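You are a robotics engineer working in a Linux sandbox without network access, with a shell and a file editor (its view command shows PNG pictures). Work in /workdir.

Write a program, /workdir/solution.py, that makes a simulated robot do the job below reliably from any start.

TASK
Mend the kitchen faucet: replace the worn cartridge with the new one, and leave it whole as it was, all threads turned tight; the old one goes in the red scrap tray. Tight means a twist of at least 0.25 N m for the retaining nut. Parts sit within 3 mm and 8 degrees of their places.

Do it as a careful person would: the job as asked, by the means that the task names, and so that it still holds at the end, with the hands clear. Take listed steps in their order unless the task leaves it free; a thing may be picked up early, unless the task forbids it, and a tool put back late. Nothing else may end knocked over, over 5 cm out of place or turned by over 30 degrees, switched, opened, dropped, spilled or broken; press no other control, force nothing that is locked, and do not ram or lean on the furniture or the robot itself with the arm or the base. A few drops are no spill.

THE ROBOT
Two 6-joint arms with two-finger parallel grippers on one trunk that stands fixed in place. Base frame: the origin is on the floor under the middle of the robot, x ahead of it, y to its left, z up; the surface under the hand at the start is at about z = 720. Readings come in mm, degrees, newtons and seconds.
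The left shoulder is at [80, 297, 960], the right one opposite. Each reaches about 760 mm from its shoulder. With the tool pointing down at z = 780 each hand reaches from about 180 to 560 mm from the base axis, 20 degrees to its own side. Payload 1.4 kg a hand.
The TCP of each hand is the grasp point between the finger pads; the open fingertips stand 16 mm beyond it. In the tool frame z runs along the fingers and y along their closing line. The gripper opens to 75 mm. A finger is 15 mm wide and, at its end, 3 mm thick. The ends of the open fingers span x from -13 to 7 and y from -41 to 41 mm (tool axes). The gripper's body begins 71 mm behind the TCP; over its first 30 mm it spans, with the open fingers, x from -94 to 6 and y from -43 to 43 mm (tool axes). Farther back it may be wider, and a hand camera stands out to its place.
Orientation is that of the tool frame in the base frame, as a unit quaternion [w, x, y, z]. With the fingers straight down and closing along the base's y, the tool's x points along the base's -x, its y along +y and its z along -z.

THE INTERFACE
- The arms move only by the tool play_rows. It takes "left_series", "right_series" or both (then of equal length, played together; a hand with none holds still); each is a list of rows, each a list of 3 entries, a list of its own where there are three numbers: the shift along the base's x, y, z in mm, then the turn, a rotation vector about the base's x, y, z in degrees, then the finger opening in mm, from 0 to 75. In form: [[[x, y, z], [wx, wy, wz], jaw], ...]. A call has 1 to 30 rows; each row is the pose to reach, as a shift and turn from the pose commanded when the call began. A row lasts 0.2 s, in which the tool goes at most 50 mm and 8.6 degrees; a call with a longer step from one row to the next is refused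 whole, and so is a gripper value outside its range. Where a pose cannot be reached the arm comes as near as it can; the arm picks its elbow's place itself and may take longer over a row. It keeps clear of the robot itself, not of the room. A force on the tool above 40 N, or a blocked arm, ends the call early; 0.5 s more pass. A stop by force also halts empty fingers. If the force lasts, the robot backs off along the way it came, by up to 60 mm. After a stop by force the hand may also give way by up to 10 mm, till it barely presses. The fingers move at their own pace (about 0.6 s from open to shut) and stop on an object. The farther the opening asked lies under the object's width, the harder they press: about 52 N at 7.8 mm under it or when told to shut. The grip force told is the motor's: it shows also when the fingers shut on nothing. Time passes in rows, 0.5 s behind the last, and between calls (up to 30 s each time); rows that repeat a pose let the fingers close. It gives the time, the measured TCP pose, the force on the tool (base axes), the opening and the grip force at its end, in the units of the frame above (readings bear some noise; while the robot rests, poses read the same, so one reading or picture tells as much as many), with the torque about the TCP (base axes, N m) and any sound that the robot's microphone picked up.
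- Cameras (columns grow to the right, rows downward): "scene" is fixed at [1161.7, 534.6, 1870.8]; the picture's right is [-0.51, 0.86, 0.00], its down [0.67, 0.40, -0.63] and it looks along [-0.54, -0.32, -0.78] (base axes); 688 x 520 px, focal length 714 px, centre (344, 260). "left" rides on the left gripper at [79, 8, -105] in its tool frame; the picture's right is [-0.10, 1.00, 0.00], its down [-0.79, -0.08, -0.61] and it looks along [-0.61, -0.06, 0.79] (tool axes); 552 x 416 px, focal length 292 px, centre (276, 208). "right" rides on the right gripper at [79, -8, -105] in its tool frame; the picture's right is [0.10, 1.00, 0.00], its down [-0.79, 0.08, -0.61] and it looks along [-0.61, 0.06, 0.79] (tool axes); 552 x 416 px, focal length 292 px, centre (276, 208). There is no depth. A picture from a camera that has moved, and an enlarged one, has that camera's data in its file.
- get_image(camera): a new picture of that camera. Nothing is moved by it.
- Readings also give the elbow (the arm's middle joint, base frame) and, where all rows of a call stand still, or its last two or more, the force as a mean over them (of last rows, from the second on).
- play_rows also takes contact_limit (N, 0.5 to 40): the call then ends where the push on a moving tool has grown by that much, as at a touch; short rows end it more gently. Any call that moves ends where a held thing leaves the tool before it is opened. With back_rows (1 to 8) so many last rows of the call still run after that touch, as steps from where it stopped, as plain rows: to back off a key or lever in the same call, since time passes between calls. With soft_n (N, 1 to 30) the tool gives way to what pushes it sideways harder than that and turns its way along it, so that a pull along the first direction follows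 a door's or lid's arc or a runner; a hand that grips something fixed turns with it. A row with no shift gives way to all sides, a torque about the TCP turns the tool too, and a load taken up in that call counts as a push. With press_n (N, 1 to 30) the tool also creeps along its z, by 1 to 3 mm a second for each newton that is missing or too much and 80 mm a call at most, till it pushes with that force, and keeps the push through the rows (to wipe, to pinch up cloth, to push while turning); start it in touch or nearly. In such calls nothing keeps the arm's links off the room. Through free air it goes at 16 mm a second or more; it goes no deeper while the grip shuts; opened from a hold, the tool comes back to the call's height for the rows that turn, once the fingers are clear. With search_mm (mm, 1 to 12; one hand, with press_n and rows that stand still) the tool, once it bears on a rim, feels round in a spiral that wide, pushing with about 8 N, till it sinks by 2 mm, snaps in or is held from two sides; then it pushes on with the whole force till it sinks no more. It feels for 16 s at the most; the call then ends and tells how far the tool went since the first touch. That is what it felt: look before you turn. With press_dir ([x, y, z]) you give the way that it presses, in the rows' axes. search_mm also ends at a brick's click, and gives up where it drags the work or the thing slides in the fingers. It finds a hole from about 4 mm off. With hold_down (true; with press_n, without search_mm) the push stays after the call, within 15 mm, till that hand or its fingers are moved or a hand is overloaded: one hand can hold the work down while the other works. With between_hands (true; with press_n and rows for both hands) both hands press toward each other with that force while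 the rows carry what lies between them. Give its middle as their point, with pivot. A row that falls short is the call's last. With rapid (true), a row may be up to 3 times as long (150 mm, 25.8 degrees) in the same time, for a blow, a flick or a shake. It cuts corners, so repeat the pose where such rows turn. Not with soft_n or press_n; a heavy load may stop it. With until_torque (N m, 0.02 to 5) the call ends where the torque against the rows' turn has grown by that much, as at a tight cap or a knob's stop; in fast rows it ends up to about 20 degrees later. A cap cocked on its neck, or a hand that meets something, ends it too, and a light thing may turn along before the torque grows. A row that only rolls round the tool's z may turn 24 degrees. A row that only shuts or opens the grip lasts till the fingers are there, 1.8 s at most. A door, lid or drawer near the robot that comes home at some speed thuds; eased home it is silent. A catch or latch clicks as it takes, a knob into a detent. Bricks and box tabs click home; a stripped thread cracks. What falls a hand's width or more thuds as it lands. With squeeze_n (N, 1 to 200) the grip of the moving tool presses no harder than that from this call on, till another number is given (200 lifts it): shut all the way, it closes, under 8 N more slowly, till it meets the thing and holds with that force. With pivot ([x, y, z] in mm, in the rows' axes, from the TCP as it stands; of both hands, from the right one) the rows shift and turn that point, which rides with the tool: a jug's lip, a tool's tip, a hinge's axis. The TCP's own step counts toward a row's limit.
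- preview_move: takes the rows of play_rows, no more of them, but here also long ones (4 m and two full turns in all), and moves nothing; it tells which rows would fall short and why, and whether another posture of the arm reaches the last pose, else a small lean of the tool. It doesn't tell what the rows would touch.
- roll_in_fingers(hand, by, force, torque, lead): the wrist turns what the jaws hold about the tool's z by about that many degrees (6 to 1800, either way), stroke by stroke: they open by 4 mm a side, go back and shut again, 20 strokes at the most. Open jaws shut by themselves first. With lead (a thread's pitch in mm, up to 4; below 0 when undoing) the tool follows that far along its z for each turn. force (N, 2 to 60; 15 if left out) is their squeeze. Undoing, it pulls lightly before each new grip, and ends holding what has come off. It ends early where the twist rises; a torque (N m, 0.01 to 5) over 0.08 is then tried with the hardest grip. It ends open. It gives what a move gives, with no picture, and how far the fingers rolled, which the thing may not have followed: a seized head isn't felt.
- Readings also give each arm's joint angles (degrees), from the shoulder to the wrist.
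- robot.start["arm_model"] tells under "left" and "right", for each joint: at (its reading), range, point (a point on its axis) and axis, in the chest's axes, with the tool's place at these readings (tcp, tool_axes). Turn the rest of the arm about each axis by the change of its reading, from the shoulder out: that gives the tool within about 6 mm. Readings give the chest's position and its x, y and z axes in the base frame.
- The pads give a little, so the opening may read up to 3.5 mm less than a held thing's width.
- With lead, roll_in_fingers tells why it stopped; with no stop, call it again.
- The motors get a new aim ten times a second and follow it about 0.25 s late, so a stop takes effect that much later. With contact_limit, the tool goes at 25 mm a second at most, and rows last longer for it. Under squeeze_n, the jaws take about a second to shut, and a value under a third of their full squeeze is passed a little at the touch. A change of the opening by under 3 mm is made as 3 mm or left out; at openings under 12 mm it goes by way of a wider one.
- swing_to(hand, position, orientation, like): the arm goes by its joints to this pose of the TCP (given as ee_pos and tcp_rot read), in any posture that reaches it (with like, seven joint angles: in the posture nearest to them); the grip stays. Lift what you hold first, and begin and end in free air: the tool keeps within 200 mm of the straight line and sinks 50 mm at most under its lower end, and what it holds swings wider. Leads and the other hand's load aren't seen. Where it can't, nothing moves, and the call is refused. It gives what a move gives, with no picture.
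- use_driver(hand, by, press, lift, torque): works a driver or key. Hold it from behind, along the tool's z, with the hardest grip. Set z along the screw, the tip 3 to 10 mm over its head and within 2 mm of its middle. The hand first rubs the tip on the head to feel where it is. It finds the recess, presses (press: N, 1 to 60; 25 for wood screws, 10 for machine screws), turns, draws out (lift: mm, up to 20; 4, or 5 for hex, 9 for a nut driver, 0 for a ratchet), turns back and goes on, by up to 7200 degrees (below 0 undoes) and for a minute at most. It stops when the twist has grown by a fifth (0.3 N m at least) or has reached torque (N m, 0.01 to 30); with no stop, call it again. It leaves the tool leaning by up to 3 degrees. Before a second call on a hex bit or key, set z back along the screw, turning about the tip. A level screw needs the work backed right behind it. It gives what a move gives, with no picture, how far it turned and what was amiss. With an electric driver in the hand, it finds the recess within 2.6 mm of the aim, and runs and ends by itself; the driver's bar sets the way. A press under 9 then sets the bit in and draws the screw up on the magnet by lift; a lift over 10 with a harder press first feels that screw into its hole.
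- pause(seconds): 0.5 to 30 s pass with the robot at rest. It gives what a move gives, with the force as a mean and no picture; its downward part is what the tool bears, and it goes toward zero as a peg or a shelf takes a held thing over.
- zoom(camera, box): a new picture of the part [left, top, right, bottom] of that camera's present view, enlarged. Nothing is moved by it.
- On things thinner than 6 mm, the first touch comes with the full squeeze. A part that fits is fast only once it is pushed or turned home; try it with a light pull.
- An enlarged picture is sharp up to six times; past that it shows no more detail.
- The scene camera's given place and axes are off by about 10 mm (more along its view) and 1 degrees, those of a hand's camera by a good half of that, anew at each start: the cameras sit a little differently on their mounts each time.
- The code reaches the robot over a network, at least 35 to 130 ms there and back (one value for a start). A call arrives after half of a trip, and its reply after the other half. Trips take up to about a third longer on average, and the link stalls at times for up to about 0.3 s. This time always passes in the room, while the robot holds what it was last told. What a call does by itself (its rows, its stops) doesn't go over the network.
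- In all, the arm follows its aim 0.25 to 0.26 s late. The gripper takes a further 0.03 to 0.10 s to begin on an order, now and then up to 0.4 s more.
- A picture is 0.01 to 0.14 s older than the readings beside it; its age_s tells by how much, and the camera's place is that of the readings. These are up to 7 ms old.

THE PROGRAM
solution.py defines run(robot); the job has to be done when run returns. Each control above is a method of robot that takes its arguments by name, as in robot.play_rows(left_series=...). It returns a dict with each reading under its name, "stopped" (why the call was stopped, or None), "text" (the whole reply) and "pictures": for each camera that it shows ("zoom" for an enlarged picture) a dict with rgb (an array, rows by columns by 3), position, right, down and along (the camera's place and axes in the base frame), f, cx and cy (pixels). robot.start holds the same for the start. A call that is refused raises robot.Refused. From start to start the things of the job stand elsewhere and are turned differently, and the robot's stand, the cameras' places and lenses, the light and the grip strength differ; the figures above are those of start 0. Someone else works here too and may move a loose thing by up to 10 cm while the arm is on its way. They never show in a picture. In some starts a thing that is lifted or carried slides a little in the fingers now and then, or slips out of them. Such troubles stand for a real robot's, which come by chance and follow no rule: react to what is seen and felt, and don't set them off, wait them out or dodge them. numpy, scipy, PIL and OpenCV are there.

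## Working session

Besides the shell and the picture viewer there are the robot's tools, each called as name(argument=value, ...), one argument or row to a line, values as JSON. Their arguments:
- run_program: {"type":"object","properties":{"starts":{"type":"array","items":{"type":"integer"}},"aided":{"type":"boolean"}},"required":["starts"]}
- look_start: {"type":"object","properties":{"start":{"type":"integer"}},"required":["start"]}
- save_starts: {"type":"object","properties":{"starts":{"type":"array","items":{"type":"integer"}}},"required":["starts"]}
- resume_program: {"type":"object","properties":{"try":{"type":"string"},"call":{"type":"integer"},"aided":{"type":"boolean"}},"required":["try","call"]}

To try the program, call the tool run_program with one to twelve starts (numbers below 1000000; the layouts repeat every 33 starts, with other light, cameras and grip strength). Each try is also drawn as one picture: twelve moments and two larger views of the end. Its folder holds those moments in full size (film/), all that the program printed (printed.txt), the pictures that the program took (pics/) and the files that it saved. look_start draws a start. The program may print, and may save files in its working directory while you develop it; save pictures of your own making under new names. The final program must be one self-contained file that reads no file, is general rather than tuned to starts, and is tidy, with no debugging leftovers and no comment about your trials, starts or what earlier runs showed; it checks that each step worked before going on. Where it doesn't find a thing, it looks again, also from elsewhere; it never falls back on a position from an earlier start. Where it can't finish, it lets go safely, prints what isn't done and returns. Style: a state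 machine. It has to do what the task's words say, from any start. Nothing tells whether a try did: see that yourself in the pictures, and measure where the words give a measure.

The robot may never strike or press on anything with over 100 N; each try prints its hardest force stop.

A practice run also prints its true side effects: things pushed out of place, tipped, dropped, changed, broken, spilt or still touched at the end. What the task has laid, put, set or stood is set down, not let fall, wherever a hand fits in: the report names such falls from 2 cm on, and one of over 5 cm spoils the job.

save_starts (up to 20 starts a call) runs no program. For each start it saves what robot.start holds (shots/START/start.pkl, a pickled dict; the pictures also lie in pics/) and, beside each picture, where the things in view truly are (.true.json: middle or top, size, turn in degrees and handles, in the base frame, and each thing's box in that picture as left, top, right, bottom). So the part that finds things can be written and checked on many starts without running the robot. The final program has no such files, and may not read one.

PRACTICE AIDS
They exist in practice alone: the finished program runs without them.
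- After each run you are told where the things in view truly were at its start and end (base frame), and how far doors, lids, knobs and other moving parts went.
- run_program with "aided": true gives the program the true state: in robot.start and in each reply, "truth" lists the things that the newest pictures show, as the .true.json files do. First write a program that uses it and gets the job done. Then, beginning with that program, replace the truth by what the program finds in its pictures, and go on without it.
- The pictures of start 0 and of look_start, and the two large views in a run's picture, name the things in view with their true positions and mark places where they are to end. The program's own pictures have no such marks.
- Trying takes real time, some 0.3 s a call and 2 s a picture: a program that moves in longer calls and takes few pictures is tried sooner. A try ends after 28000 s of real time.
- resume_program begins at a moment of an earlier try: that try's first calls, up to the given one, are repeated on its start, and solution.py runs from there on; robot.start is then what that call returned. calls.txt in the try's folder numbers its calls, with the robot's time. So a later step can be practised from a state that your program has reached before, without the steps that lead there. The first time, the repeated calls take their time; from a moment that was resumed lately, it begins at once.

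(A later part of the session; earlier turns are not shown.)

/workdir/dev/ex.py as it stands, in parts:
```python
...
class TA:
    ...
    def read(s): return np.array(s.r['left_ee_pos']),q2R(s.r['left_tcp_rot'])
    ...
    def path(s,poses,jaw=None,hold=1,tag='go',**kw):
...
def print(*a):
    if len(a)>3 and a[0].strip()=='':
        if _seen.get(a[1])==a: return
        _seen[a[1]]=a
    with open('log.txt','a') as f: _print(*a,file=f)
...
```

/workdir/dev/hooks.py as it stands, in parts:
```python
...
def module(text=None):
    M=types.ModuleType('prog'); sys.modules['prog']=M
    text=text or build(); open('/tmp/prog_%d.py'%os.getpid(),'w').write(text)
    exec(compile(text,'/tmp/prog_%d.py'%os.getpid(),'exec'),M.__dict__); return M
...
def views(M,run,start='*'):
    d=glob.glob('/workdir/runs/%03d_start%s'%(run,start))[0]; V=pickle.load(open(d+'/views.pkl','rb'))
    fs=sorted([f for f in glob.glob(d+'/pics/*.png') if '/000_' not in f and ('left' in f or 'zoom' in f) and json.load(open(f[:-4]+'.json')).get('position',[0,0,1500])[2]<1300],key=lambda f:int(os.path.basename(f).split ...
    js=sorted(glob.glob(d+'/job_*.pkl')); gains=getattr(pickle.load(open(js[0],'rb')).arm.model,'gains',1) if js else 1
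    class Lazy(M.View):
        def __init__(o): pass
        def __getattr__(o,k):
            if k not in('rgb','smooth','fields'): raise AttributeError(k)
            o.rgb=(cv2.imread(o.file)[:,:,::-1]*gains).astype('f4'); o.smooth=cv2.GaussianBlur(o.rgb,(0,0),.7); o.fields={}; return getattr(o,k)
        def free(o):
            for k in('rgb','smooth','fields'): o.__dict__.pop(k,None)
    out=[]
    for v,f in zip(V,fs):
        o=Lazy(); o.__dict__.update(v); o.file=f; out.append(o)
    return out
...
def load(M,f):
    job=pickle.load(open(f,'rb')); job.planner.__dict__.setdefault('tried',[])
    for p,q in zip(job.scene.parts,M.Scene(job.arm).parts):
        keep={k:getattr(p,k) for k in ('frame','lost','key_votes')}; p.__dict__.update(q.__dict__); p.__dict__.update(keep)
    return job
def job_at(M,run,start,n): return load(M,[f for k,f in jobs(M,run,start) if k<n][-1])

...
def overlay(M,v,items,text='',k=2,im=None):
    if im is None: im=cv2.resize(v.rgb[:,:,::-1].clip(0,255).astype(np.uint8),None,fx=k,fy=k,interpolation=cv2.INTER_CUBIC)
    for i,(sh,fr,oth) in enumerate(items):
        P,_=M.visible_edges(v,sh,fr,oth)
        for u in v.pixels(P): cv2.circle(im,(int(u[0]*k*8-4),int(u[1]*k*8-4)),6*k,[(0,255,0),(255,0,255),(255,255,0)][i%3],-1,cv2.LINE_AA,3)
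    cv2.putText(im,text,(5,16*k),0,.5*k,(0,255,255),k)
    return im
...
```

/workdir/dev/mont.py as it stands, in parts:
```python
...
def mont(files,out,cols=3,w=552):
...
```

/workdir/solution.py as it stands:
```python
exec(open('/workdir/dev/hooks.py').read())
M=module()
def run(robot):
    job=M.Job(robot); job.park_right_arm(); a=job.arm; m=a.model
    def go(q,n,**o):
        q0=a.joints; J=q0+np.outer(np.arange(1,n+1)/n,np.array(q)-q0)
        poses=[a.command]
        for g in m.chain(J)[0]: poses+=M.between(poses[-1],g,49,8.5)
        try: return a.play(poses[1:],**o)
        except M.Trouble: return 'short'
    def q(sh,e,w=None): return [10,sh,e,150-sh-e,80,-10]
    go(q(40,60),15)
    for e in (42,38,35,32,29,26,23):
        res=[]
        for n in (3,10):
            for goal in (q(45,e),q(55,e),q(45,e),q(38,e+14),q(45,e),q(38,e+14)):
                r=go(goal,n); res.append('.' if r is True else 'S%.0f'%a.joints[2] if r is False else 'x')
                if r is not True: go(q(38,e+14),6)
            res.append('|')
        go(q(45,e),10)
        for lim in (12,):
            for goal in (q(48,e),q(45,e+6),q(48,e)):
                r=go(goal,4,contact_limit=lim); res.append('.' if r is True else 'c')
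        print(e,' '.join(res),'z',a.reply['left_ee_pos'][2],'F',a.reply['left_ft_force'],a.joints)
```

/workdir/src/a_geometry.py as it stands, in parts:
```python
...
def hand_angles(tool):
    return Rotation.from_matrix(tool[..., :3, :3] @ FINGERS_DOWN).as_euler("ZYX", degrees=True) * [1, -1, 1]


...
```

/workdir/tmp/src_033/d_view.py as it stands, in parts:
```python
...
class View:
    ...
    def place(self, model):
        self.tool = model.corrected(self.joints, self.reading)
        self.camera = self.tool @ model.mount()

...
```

run_program(
  starts=[27,24,23],
)

```text
start 27: the program ran to its end; ended at 221 s after 118 calls; force stops 6, the hardest at 40 N; side effects: none; picture: runs/038_start27/film.png
truly, at the start (base frame, mm): new cartridge middle [605.0, -13.0, 760.0], turned 47.0 degrees; dome cover middle [480.0, 70.0, 817.0], turned 180.0 degrees; lever handle middle [480.0, 106.0, 857.0], turned -180.0 degrees; red scrap tray top [330.0, -80.0, 724.0], turned 177.0 degrees; scrap tray middle [330.0, -80.0, 737.0], turned 177.0 degrees; faucet leaflet middle [492.0, -281.0, 853.0], turned -172.0 degrees
truly, at the end (base frame, mm): new cartridge middle [605.0, -13.0, 760.0], turned 47.0 degrees; dome cover middle [480.0, 70.0, 817.0], turned 180.0 degrees; lever handle middle [480.0, 106.0, 857.0], turned -180.0 degrees; red scrap tray top [330.0, -80.0, 724.0], turned 177.0 degrees; short edge trim middle [707.0, 75.0, 740.0], turned -90.0 degrees; long edge trim middle [759.0, 75.0, 740.0], turned -90.0 degrees; tee spacer middle [815.0, 175.0, 745.0], turned 180.0 degrees; faucet leaflet middle [492.0, -281.0, 853.0], turned -172.0 degrees; tee spacer middle [815.0, 120.0, 745.0], turned -180.0 degrees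; tee spacer middle [815.0, 65.0, 745.0], turned 180.0 degrees; tee spacer middle [870.0, 120.0, 745.0], turned 180.0 degrees; tee spacer middle [870.0, 65.0, 745.0], turned -180.0 degrees; corner block middle [843.0, -5.0, 740.0], turned -90.0 degrees
42 . . . . . . | . . . . . . | . . . z 969.1 F [-2.3, 0.3, -0.8] [10.  48.7 40.6 60.4 80.1 -9.9]
38 . . . . . . | . . . . . . | . . . z 986.6 F [-3.5, -0.1, -1.7] [10.  48.1 37.6 64.1 80.1 -9.9]
35 . . . . . . | . . . . . . | . . . z 999.1 F [-3.0, 0.7, -0.9] [10.  47.3 36.  66.1 80.  -9.9]
32 . . . . . . | . . . . . . | . . . z 1010.3 F [-2.6, 0.7, -0.8] [ 10.   48.5  30.9  70.3  80.  -10.1]
29 . . . . . . | . . . . . . | . . . z 1021.5 F [-2.8, 1.6, -0.6] [10.  47.8 29.5 72.5 80.  -9.8]
26 . . . . . . | . . . . . . | c . . z 1041.9 F [-3.3, -0.1, -1.9] [10.1 45.1 29.9 73.4 80.  -9.9]
23 . S27 . . . S28 | S26 . . . . S28 | c . c z 1058.4 F [2.3, 0.1, 0.6] [10.1 45.7 26.6 71.1 80.1 -9.8]

start 24: the program ran to its end; ended at 216 s after 116 calls; force stops 2, the hardest at 40 N; side effects: none; picture: runs/038_start24/film.png
truly, at the start (base frame, mm): new cartridge middle [579.0, 32.0, 760.0], turned 174.0 degrees; dome cover middle [530.0, 120.0, 817.0], turned 180.0 degrees; lever handle middle [530.0, 156.0, 857.0], turned 180.0 degrees; red scrap tray top [380.0, -30.0, 724.0], turned 177.0 degrees; scrap tray middle [380.0, -30.0, 737.0], turned 177.0 degrees; faucet leaflet middle [512.0, -244.0, 853.0], turned -178.0 degrees
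truly, at the end (base frame, mm): new cartridge middle [579.0, 32.0, 760.0], turned 174.0 degrees; dome cover middle [530.0, 120.0, 817.0], turned 180.0 degrees; lever handle middle [530.0, 156.0, 857.0], turned 180.0 degrees; red scrap tray top [380.0, -30.0, 724.0], turned 177.0 degrees; short edge trim middle [757.0, 125.0, 740.0], turned -90.0 degrees; long edge trim middle [809.0, 125.0, 740.0], turned -90.0 degrees; faucet leaflet middle [512.0, -244.0, 853.0], turned -178.0 degrees; tee spacer middle [865.0, 170.0, 745.0], turned 180.0 degrees; scrap tray middle [380.0, -30.0, 737.0], turned 177.0 degrees; tee spacer middle [865.0, 115.0, 745.0], turned 180.0 degrees
42 . . . . . . | . . . . . . | . . . z 966.8 F [2.6, -0.1, 0.2] [10.1 47.9 42.2 60.1 80.1 -9.8]
38 . . . . . . | . . . . . . | . . . z 986.6 F [-3.0, 0.3, -1.2] [10.  48.  37.8 64.  80.1 -9.8]
35 . . . . . . | . . . . . . | . . . z 999.2 F [-3.7, -0.1, -1.0] [10.1 48.7 33.3 67.7 80.2 -9.8]
32 . . . . . . | . . . . . . | . . . z 1007.6 F [2.4, -1.3, 1.0] [10.1 48.5 31.3 70.7 80.2 -9.8]
29 . . . . . . | . . . . . . | . . . z 1018.5 F [-1.4, 0.6, -1.2] [10.1 48.7 28.3 73.6 80.2 -9.7]
26 . . . . . . | . . . . . . | . . . z 1030.6 F [-0.5, -0.3, 0.1] [10.1 48.8 25.1 76.  80.1 -9.8]
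23 S24 . . . . . | . S23 . . . . | c c c z 1060.7 F [-3.0, 0.4, 0.2] [ 10.   46.8  23.2  74.7  80.  -10. ]

start 23: the program ran to its end; ended at 216 s after 114 calls; force stops 0; side effects: none; picture: runs/038_start23/film.png
truly, at the start (base frame, mm): new cartridge middle [725.0, -8.0, 760.0], turned -83.0 degrees; dome cover middle [530.0, 170.0, 817.0], turned 180.0 degrees; lever handle middle [530.0, 206.0, 857.0], turned 180.0 degrees; red scrap tray top [496.0, 43.0, 724.0], turned 90.0 degrees; scrap tray middle [496.0, 43.0, 737.0], turned 90.0 degrees
truly, at the end (base frame, mm): new cartridge middle [725.0, -8.0, 760.0], turned -83.0 degrees; dome cover middle [530.0, 170.0, 817.0], turned 180.0 degrees; lever handle middle [530.0, 206.0, 857.0], turned 180.0 degrees; red scrap tray top [496.0, 43.0, 724.0], turned 90.0 degrees; scrap tray middle [496.0, 43.0, 737.0], turned 90.0 degrees; short edge trim middle [757.0, 175.0, 740.0], turned -90.0 degrees; long edge trim middle [809.0, 175.0, 740.0], turned -90.0 degrees; tee spacer middle [865.0, 220.0, 745.0], turned 180.0 degrees; tee spacer middle [865.0, 165.0, 745.0], turned 180.0 degrees; tee spacer middle [865.0, 275.0, 745.0], turned 180.0 degrees
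42 . . . . . . | . . . . . . | . . . z 967.6 F [-3.0, 1.1, -1.1] [10.  48.1 41.9 60.  80.2 -9.9]
38 . . . . . . | . . . . . . | . . . z 985.7 F [-3.0, 0.3, -2.1] [10.1 48.5 36.9 64.6 80.2 -9.9]
35 . . . . . . | . . . . . . | . . . z 998.0 F [-2.5, -0.3, -1.1] [10.  48.4 34.2 67.4 80.2 -9.9]
32 . . . . . . | . . . . . . | . . . z 1010.0 F [-0.9, 0.3, -0.4] [10.  47.6 32.7 69.6 80.2 -9.9]
29 . . . . . . | . . . . . . | . . . z 1020.6 F [-1.9, -0.4, -0.8] [10.  48.  29.  73.1 80.2 -9.9]
26 . . . . . . | . . . . . . | . . . z 1033.4 F [-2.5, 0.9, 0.4] [10.1 47.3 27.3 75.3 80.2 -9.9]
23 . . . . . . | . . . . . . | . . . z 1044.9 F [-0.3, 1.2, -0.5] [10.  47.7 23.4 78.8 80.2 -9.9]
```

```bash
cd /workdir; cat src/d_view.py; python dev/show.py 37 24 0 33 5 380
```

```text
# ---------------------------------------------------------------- pictures

class View:
    """A picture from the hand's camera, with the true poses of tool and camera."""

    def __init__(self, picture, model, joints, gap):
        self.rgb = (picture["rgb"] * model.gains).astype(np.float32)
        self.smooth, self.fields = cv2.GaussianBlur(self.rgb, (0, 0), 0.7), {}
        self.focal, self.centre = picture["f"], np.array([picture["cx"], picture["cy"]], float)
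        self.joints, self.gap = joints, gap
        self.reading = camera_reading(picture) @ inv(model.read_mount)
        self.place(model)

    def place(self, model):
        self.tool = model.corrected(self.joints, self.reading)
        self.camera = self.tool @ model.mount()

    @property
    def eye(self):
        return self.camera[:3, 3]

    def pixels(self, points):
        seen = apply(inv(self.camera), points)
        return seen[..., :2] / np.maximum(seen[..., 2:], 1) * self.focal + self.centre

    def on_plane(self, pixels, height):
        flat = (np.asarray(pixels, float) - self.centre) / self.focal
        rays = np.concatenate([flat, np.ones_like(flat[..., :1])], -1) @ self.camera[:3, :3].T
        return self.eye + rays * (height - self.eye[2]) / np.minimum(rays[..., 2:], -1e-3)

    def frames(self, points):
        pixels = self.pixels(points)
        return ((pixels > 3) & (pixels < np.array(self.rgb.shape[1::-1]) - 3)).all(-1)

    def shows(self, points):
        """Which points lie in the picture and not behind the hand."""
        inside = self.frames(points)
        eye, ends = apply(inv(self.tool), self.eye), apply(inv(self.tool), points)
        rays = ends - eye
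        for distance in np.arange(85.0, 175.0, 3.0):
            x, y, z = np.moveaxis(eye + rays * np.minimum(1, distance / norm(rays, axis=-1, keepdims=True)), -1, 0)
            back, out = FINGERTIP[2] + 1 - z, abs(y) - self.gap / 2
            finger = (back > 0) & (out > -0.5) & (out < 6 + 0.45 * back) & (x < 11) & (x > -7 - 0.9 * back)
            inside &= ~(finger | (z < -62) & (x < 15))
        return inside

    def edge_field(self, blur):
        """For each pixel, three numbers that tell how clear an edge lies there, and which way."""
        if blur not in self.fields:
            image = cv2.GaussianBlur(self.rgb, (0, 0), blur)
            x, y = (cv2.Sobel(image, -1, *order, scale=blur / 8) for order in ((1, 0), (0, 1)))
            xx, yy, xy = (x * x).sum(2), (y * y).sum(2), (x * y).sum(2)
            scale = 1 / (xx + yy + 9)
            self.fields[blur] = -1.5 * (xx + yy) * scale, 2.5 * (xx - yy) * scale, 5 * xy * scale
        return self.fields[blur]

    def colours(self, points, image=None):
        """Colours at an array of points with two or three dimensions."""
        pixels = (self.pixels(points) - 0.5).astype(np.float32)
        grid = pixels if pixels.ndim == 3 else pixels[None]
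        found = cv2.remap(self.rgb if image is None else image, grid, None, cv2.INTER_LINEAR,
                          borderMode=cv2.BORDER_REPLICATE)
        return found if pixels.ndim == 3 else found[0]


def level_grid(middle, half, step):
    line = np.arange(-half, half + step / 2, step)
    x, y = np.meshgrid(line, line, indexing="ij")
    return np.stack([x, y, 0 * x], -1) + middle


def white_balance(rgb):
    """The gains that take a camera's colour cast out, judged by a picture of the room."""
    lit = rgb[(rgb.max(2) < 250) & (rgb[..., 1] > 60)].astype(float)
    return np.clip(ROOM_COLOUR / np.median(lit / lit[:, 1:2], 0), 0.8, 1.25)


def is_wood(rgb):
    r, g, b = np.moveaxis(rgb + 1, -1, 0)
    return (r > 90) & (g > 0.68 * r) & (g < 1.04 * r) & (b < 0.88 * g)


def is_red(rgb):
    r, g, b = np.moveaxis(rgb + 3, -1, 0)
    return (r > 40) & (r > 1.85 * g) & (b > 0.7 * g)


def is_blue(rgb):
    r, g, b = np.moveaxis(rgb + 3, -1, 0)
    return (b > 40) & (b > 2 * r) & (b > 1.4 * g)


def is_pale(rgb):
    r, g, b = np.moveaxis(rgb + 3, -1, 0)
    return (g > 70) & (r < 1.22 * b) & (b < 1.5 * r)


def is_brass(rgb):
    r, g, b = np.moveaxis(rgb + 3, -1, 0)
    return (r > 50) & (b < 0.56 * g) & (g < 1.05 * r)


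def is_olive(rgb):
    r, g, b = np.moveaxis(rgb + 3, -1, 0)
    return (r < 150) & (g > 0.74 * r) & (b < 0.8 * g)


def bare_table(view, grid, sample, slack=1.0):
    """Which points of a grid show the table's own colour, taken as the commonest in a sample of them."""
    shown, logs = view.shows(grid), np.log(view.colours(grid, view.smooth) + 4)
    if not (shown & sample).any():
        return np.zeros_like(shown)
    r, g, b = np.moveaxis(logs - np.median(logs[shown & sample], 0), -1, 0) / slack
    return shown & (abs(r - g) < 0.11) & (abs(b - g) < 0.15) & (g > -0.8) & (g < 0.25)


def outline_filled(mask):
    """The convex hull of a mask's largest patch."""
    labels, count = ndimage.label(ndimage.binary_opening(mask, np.ones((3, 3))))
    if not count:
        raise Trouble("the table cannot be made out")
    cells = np.argwhere(labels == np.bincount(labels[labels > 0]).argmax())[:, ::-1].astype(np.int32)
    return cv2.fillConvexPoly(np.zeros(mask.shape, np.uint8), cv2.convexHull(cells), 1) > 0


def find_fingertips(views, model):
    """The fingertips' places in the tool's frame, and their bearings from the camera.

    The fingers are what stays dark and colourless in all the views.
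    """
    places = FINGERTIP + np.array([[0, side * (views[0].gap / 2 + 1.5), 0] for side in (-1, 1)])
    bearings = []
    for tip in apply(inv(model.mount()), places):
        grid = level_grid([*(tip[:2] / tip[2]), 1], 0.08, 0.001)
        patches = [np.where(view.frames(rays := apply(view.camera, 100 * grid)), view.colours(rays) @ [1, 0, -1], -50)
                   for view in views]
        warmth = cv2.GaussianBlur(np.minimum(np.max(patches, 0), 60), (0, 0), 1.5)
        labels, _ = ndimage.label(warmth < 32)
        finger = grid[labels == np.bincount(labels[:, -1], minlength=2)[1:].argmax() + 1]
        end = finger[finger[:, 1] < finger[:, 1].min(initial=1) + 0.008]
        if not 20 < len(end) < 300:
            return None
        bearings.append([end[:, 0].mean(), end[:, 1].min()])
    return places, np.array(bearings)


def find_board_holes(view, middle, within):
    """Places and pixels of the board's holes, if its middle lies within so far of a point."""
    step, light = 0.8, view.rgb[..., 0] + view.rgb[..., 1] + 8
    grid = level_grid([*middle[:2], BOARD_TOP], within + 70, step)
    plan = np.log(view.colours(grid, light))
    radius = norm(level_grid([0, 0, 0], 7.2, step), axis=2)
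    depth = (cv2.erode(plan, ((radius > 5.2) & (radius < 6.6)).astype(np.uint8))
             - cv2.dilate(plan, (radius < 2).astype(np.uint8)))
    depth = cv2.GaussianBlur(depth, (0, 0), 1)
    peaks = grid[(depth == ndimage.maximum_filter(depth, 9)) & (depth > 0.25)]
    patch = level_grid([0, 0, 0], 6.6, 0.3)
    radius = norm(patch, axis=2)
    rim, spots = (radius > 5.2) & (radius < 6.5), []
    for spot in peaks:
        for _ in range(2):
            seen = view.colours(spot + patch, light)
            bright, dark = np.median(seen[rim]), np.median(seen[radius < 2])
            weight = np.clip(((bright - seen) / max(bright - dark, 1) - 0.3) / 0.4, 1e-6, 1) * (radius < 5.5)
            spot = spot + np.average(patch, (0, 1), np.repeat(weight[..., None], 3, 2))
        around = spot + 6 * along(np.arange(0, 360, 20))
        if (2.9 < 0.3 * np.sqrt(weight.sum() / np.pi) < 4.8 and is_wood(view.colours(around)).mean() > 0.75
                and view.shows(around).all()):
            spots.append(spot)
    spots, best = np.reshape(spots, (-1, 3)), (0, BOARD_HOLES[:0], np.zeros((0, 2)))
    board = level_grid([0, 0, 0], 54, 6).reshape(-1, 3)
    board = board[(norm(board, axis=1) > 44) & (abs(board[:, 1]) < 50)]
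    for spot, hole in product(spots, BOARD_HOLES):
        centre = spot - hole
        away = norm((centre - middle)[:2]) / within
        apart = norm(spots[:, None] - BOARD_HOLES - centre, axis=2)
        holes = np.flatnonzero(apart.min(0) < 18)
        top = centre + board + BOARD_TOP * UP
        shade = view.colours(top, light) / np.median(view.colours(spot + patch, light)[rim])
        wood = (is_wood(view.colours(top)) & (abs(shade - 1) < 0.2))[view.shows(top)]
        score = len(holes) - away + 2 * wood.sum() / len(board)
        if away < 1 and wood.sum() > 0.35 * len(wood) and score > best[0]:
            best = score, BOARD_HOLES[holes], view.pixels(spots[apart.argmin(0)[holes]])
    return best[1:]
```

View /workdir/tmp/m.png

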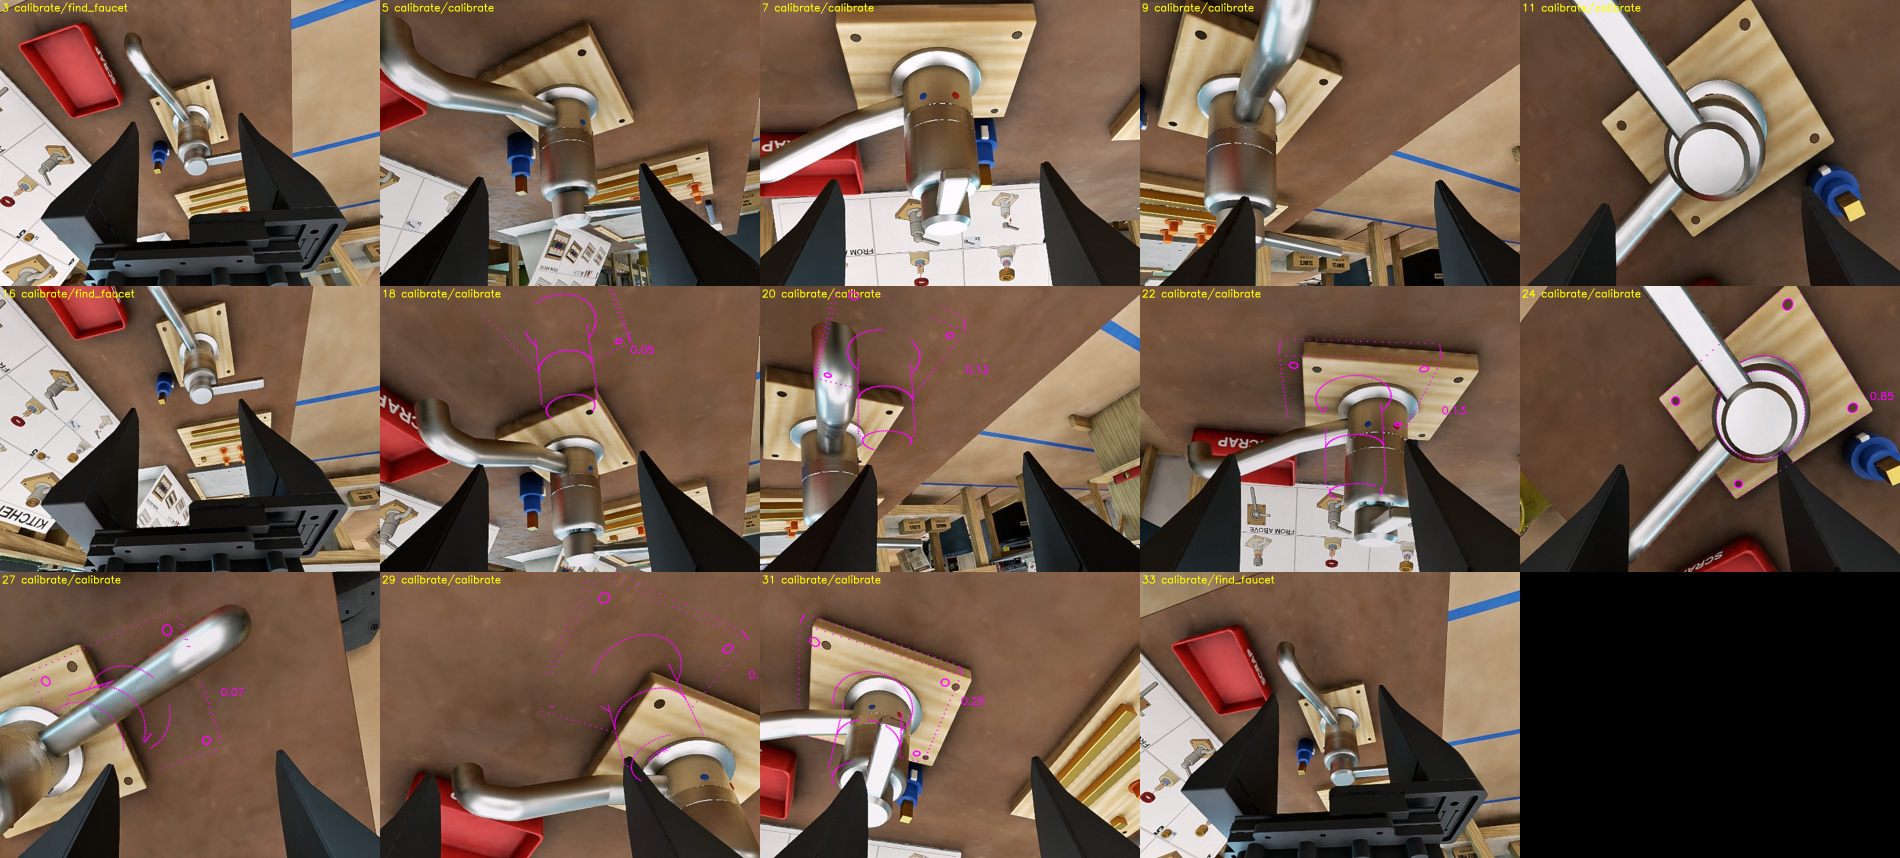

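```bash
cd /workdir; ls runs/037_start24/pics | head -40 | tr '\n' ' '; cat > tmp/p4.py <<'X'
exec(open('/workdir/dev/hooks.py').read())
M=module()
j=job_at(M,37,24,13); m=j.arm.model
V=views(M,37,24)
ims=[]
for v in V[:14]:
    d=json.load(open(v.file[:-4]+'.json')); print(v.n,os.path.basename(v.file),{k:d[k] for k in d if k in('position','along','age_s','f')},v.reading[:3,3],M.hand_angles(v.reading))
    v.place(m); ims.append(overlay(M,v,[(M.BODY,np.eye(4),())],str(v.n)))
mont(ims,'/workdir/tmp/m.png',5,380)
X
python tmp/p4.py
```

```text
000_left.json 000_left.png 000_right.json 000_right.png 000_scene.json 000_scene.png 004_left.json 004_left.png 006_zoom.json 006_zoom.png 009_zoom.json 009_zoom.png 011_zoom.json 011_zoom.png 015_zoom.json 015_zoom.png 021_left.json 021_left.png 023_zoom.json 023_zoom.png 026_zoom.json 026_zoom.png 028_zoom.json 028_zoom.png 031_zoom.json 031_zoom.png 035_zoom.json 035_zoom.png 038_zoom.json 038_zoom.png 040_zoom.json 040_zoom.png 043_left.json 043_left.png 045_left.json 045_left.png 048_left.json 048_left.png 050_left.json 050_left.png 3 004_left.png {'position': [316.3, 160.8, 1067.0], 'along': [0.6405, -0.1768, -0.7473], 'f': 292.2, 'age_s': 0.044} [399.65 138.57 968.02] [-10.04   3.98  -0.24]
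5 006_zoom.png {'position': [275.9, 225.1, 940.4], 'along': [0.8819, -0.4053, -0.2409], 'f': 442.1, 'age_s': 0.036} [391.73 172.74 907.54] [-19.55  38.39  -2.01]
7 009_zoom.png {'position': [500.0, 395.7, 947.9], 'along': [0.1225, -0.9531, -0.2768], 'f': 573.4, 'age_s': 0.027} [516.93 271.02 910.4 ] [-82.9   36.48   4.53]
9 011_zoom.png {'position': [261.8, 25.3, 947.5], 'along': [0.785, 0.5389, -0.3058], 'f': 527.2, 'age_s': 0.036} [364.12  96.39 906.09] [42.97 34.12 -5.95]
11 015_zoom.png {'position': [542.2, 148.7, 1037.2], 'along': [-0.1948, -0.3704, -0.9082], 'f': 547.6, 'age_s': 0.041} [517.92 100.63 917.46] [-117.56  -12.71    4.17]
16 021_left.png {'position': [320.6, 156.6, 1069.8], 'along': [0.6811, -0.1842, -0.7087], 'f': 292.2, 'age_s': 0.028} [409.29 133.33 975.82] [-7.68  7.   -2.35]
18 023_zoom.png {'position': [244.2, 233.7, 926.6], 'along': [0.8516, -0.3966, -0.3427], 'f': 439.5, 'age_s': 0.03} [355.94 182.53 880.41] [-20.39  32.33  -1.15]
20 026_zoom.png {'position': [230.5, 43.5, 917.2], 'along': [0.776, 0.5512, -0.3065], 'f': 429.0, 'age_s': 0.031} [331.57 116.36 875.79] [36.85 34.68  2.52]
22 028_zoom.png {'position': [471.8, 392.6, 911.8], 'along': [0.0667, -0.9523, -0.2977], 'f': 481.5, 'age_s': 0.031} [481.25 268.02 871.46] [-78.31  34.72  -4.98]
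24 031_zoom.png {'position': [527.4, 140.6, 1006.8], 'along': [-0.2938, -0.2596, -0.9199], 'f': 437.1, 'age_s': 0.022} [490.09 107.08 885.46] [-121.68  -15.54   -3.96]
27 035_zoom.png {'position': [389.8, 99.6, 992.8], 'along': [0.1392, 0.3482, -0.927], 'f': 460.9, 'age_s': 0.019} [407.01 144.39 870.59] [ 77.63 -15.77  -0.16]
29 038_zoom.png {'position': [335.1, 270.2, 959.6], 'along': [0.3058, -0.7359, -0.604], 'f': 537.7, 'age_s': 0.038} [375.62 174.59 879.25] [-61.12  15.06  -2.07]
31 040_zoom.png {'position': [509.5, 326.6, 1011.5], 'along': [0.362, -0.7456, -0.5595], 'f': 480.5, 'age_s': 0.04} [557.49 229.71 937.02] [-62.57  18.51   2.67]
33 043_left.png {'position': [284.8, 162.9, 1033.7], 'along': [0.6107, -0.1883, -0.7691], 'f': 292.2, 'age_s': 0.033} [364.17 139.11 931.86] [-8.24  1.72 -2.88]
```

View /workdir/tmp/m.png

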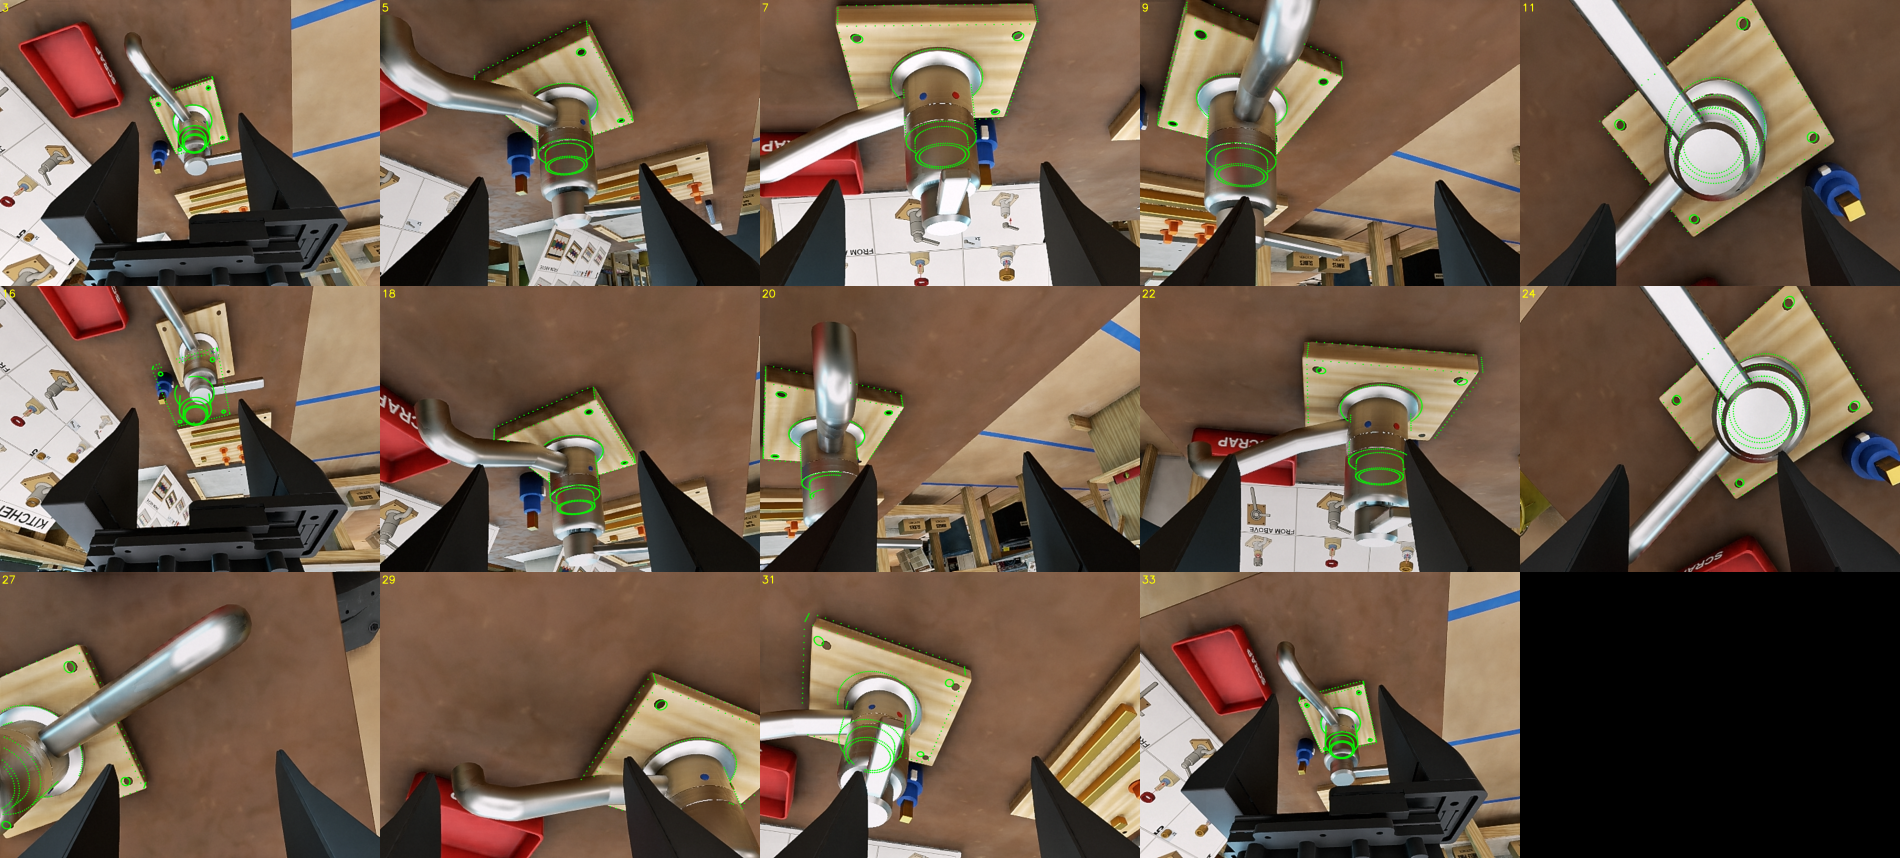

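```bash
cd /workdir; cat dev/mont.py; cat > dev/raw.py <<'X'
"""raw.py run start first last [cols width]: montage of a try's saved pictures by file number."""
import sys,glob,os,cv2; sys.path.insert(0,'/workdir/dev'); from mont import mont
d=glob.glob('/workdir/runs/%03d_start%s'%(int(sys.argv[1]),sys.argv[2]))[0]; a,b=int(sys.argv[3]),int(sys.argv[4]); cols,w=(int(x) for x in (sys.argv[5:7] or (5,380)))
fs=sorted(glob.glob(d+'/pics/*.png'),key=lambda f:int(os.path.basename(f).split('_')[0]))
ims=[]
for i,f in list(enumerate(fs))[a:b or None]:
    im=cv2.imread(f); cv2.putText(im,'%d %s'%(i,os.path.basename(f)),(5,22),0,.7,(0,255,255),2); ims.append(im)
print(len(fs)); mont(ims,'/workdir/tmp/m.png',cols,w)
X
python dev/raw.py 36 23 -25 0; tail -70 runs/036_start23/calls.txt | tr '\n' ';'
```

```text
import sys,cv2,numpy as np,glob,os
def mont(files,out,cols=3,w=552):
    ims=[]
    for f in files:
        im=cv2.imread(f) if isinstance(f,str) else f
        h=int(round(w*416/552))
        im=cv2.resize(im,(w,h),interpolation=cv2.INTER_AREA)
        if isinstance(f,str): cv2.putText(im,os.path.basename(f)[:-4],(5,18),0,.6,(0,255,0),2)
        ims.append(im)
    while len(ims)%cols: ims.append(np.zeros_like(ims[0]))
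    cv2.imwrite(out,np.vstack([np.hstack(ims[i:i+cols]) for i in range(0,len(ims),cols)]))
if __name__=='__main__':
    mont(sys.argv[3:],'/workdir/tmp/m.png',int(sys.argv[1]),int(sys.argv[2]))
131
396 770.9 s zoom;397 774.5 s play_rows;398 774.5 s zoom;399 775.9 s play_rows;400 777.5 s play_rows;401 779.0 s play_rows;402 779.1 s zoom;403 782.1 s play_rows;404 782.2 s zoom;405 783.9 s play_rows;406 786.1 s play_rows;407 786.2 s zoom;408 788.0 s play_rows;409 789.0 s play_rows;410 795.6 s play_rows;411 795.7 s zoom;412 797.3 s play_rows;413 799.3 s play_rows;414 800.9 s play_rows;415 801.0 s zoom;416 805.0 s play_rows;417 805.1 s zoom;418 808.7 s play_rows;419 808.8 s zoom;420 810.2 s play_rows;421 811.7 s play_rows;422 813.7 s play_rows;423 813.8 s zoom;424 818.1 s play_rows;425 818.2 s zoom;426 819.5 s zoom;427 820.8 s zoom;428 825.7 s play_rows;429 825.8 s get_image;430 826.0 s zoom;431 830.7 s play_rows;432 830.8 s get_image;433 831.0 s zoom;434 834.8 s play_rows;435 834.8 s get_image;436 835.1 s zoom;437 840.4 s play_rows;438 840.5 s get_image;439 840.8 s zoom;440 845.4 s play_rows;441 845.5 s get_image;442 845.7 s zoom;443 849.2 s play_rows;444 849.2 s get_image;445 849.5 s zoom;446 854.1 s play_rows;447 854.2 s get_image;448 854.5 s zoom;449 862.1 s play_rows;450 868.2 s play_rows;451 868.2 s get_image;452 868.5 s zoom;453 871.7 s play_rows;454 874.7 s play_rows;455 880.8 s play_rows;456 880.9 s get_image;457 881.1 s zoom;458 884.5 s play_rows;459 887.5 s play_rows;460 888.5 s play_rows;461 889.3 s play_rows;462 890.9 s play_rows;463 892.5 s play_rows;464 894.0 s play_rows;465 895.6 s play_rows;
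```

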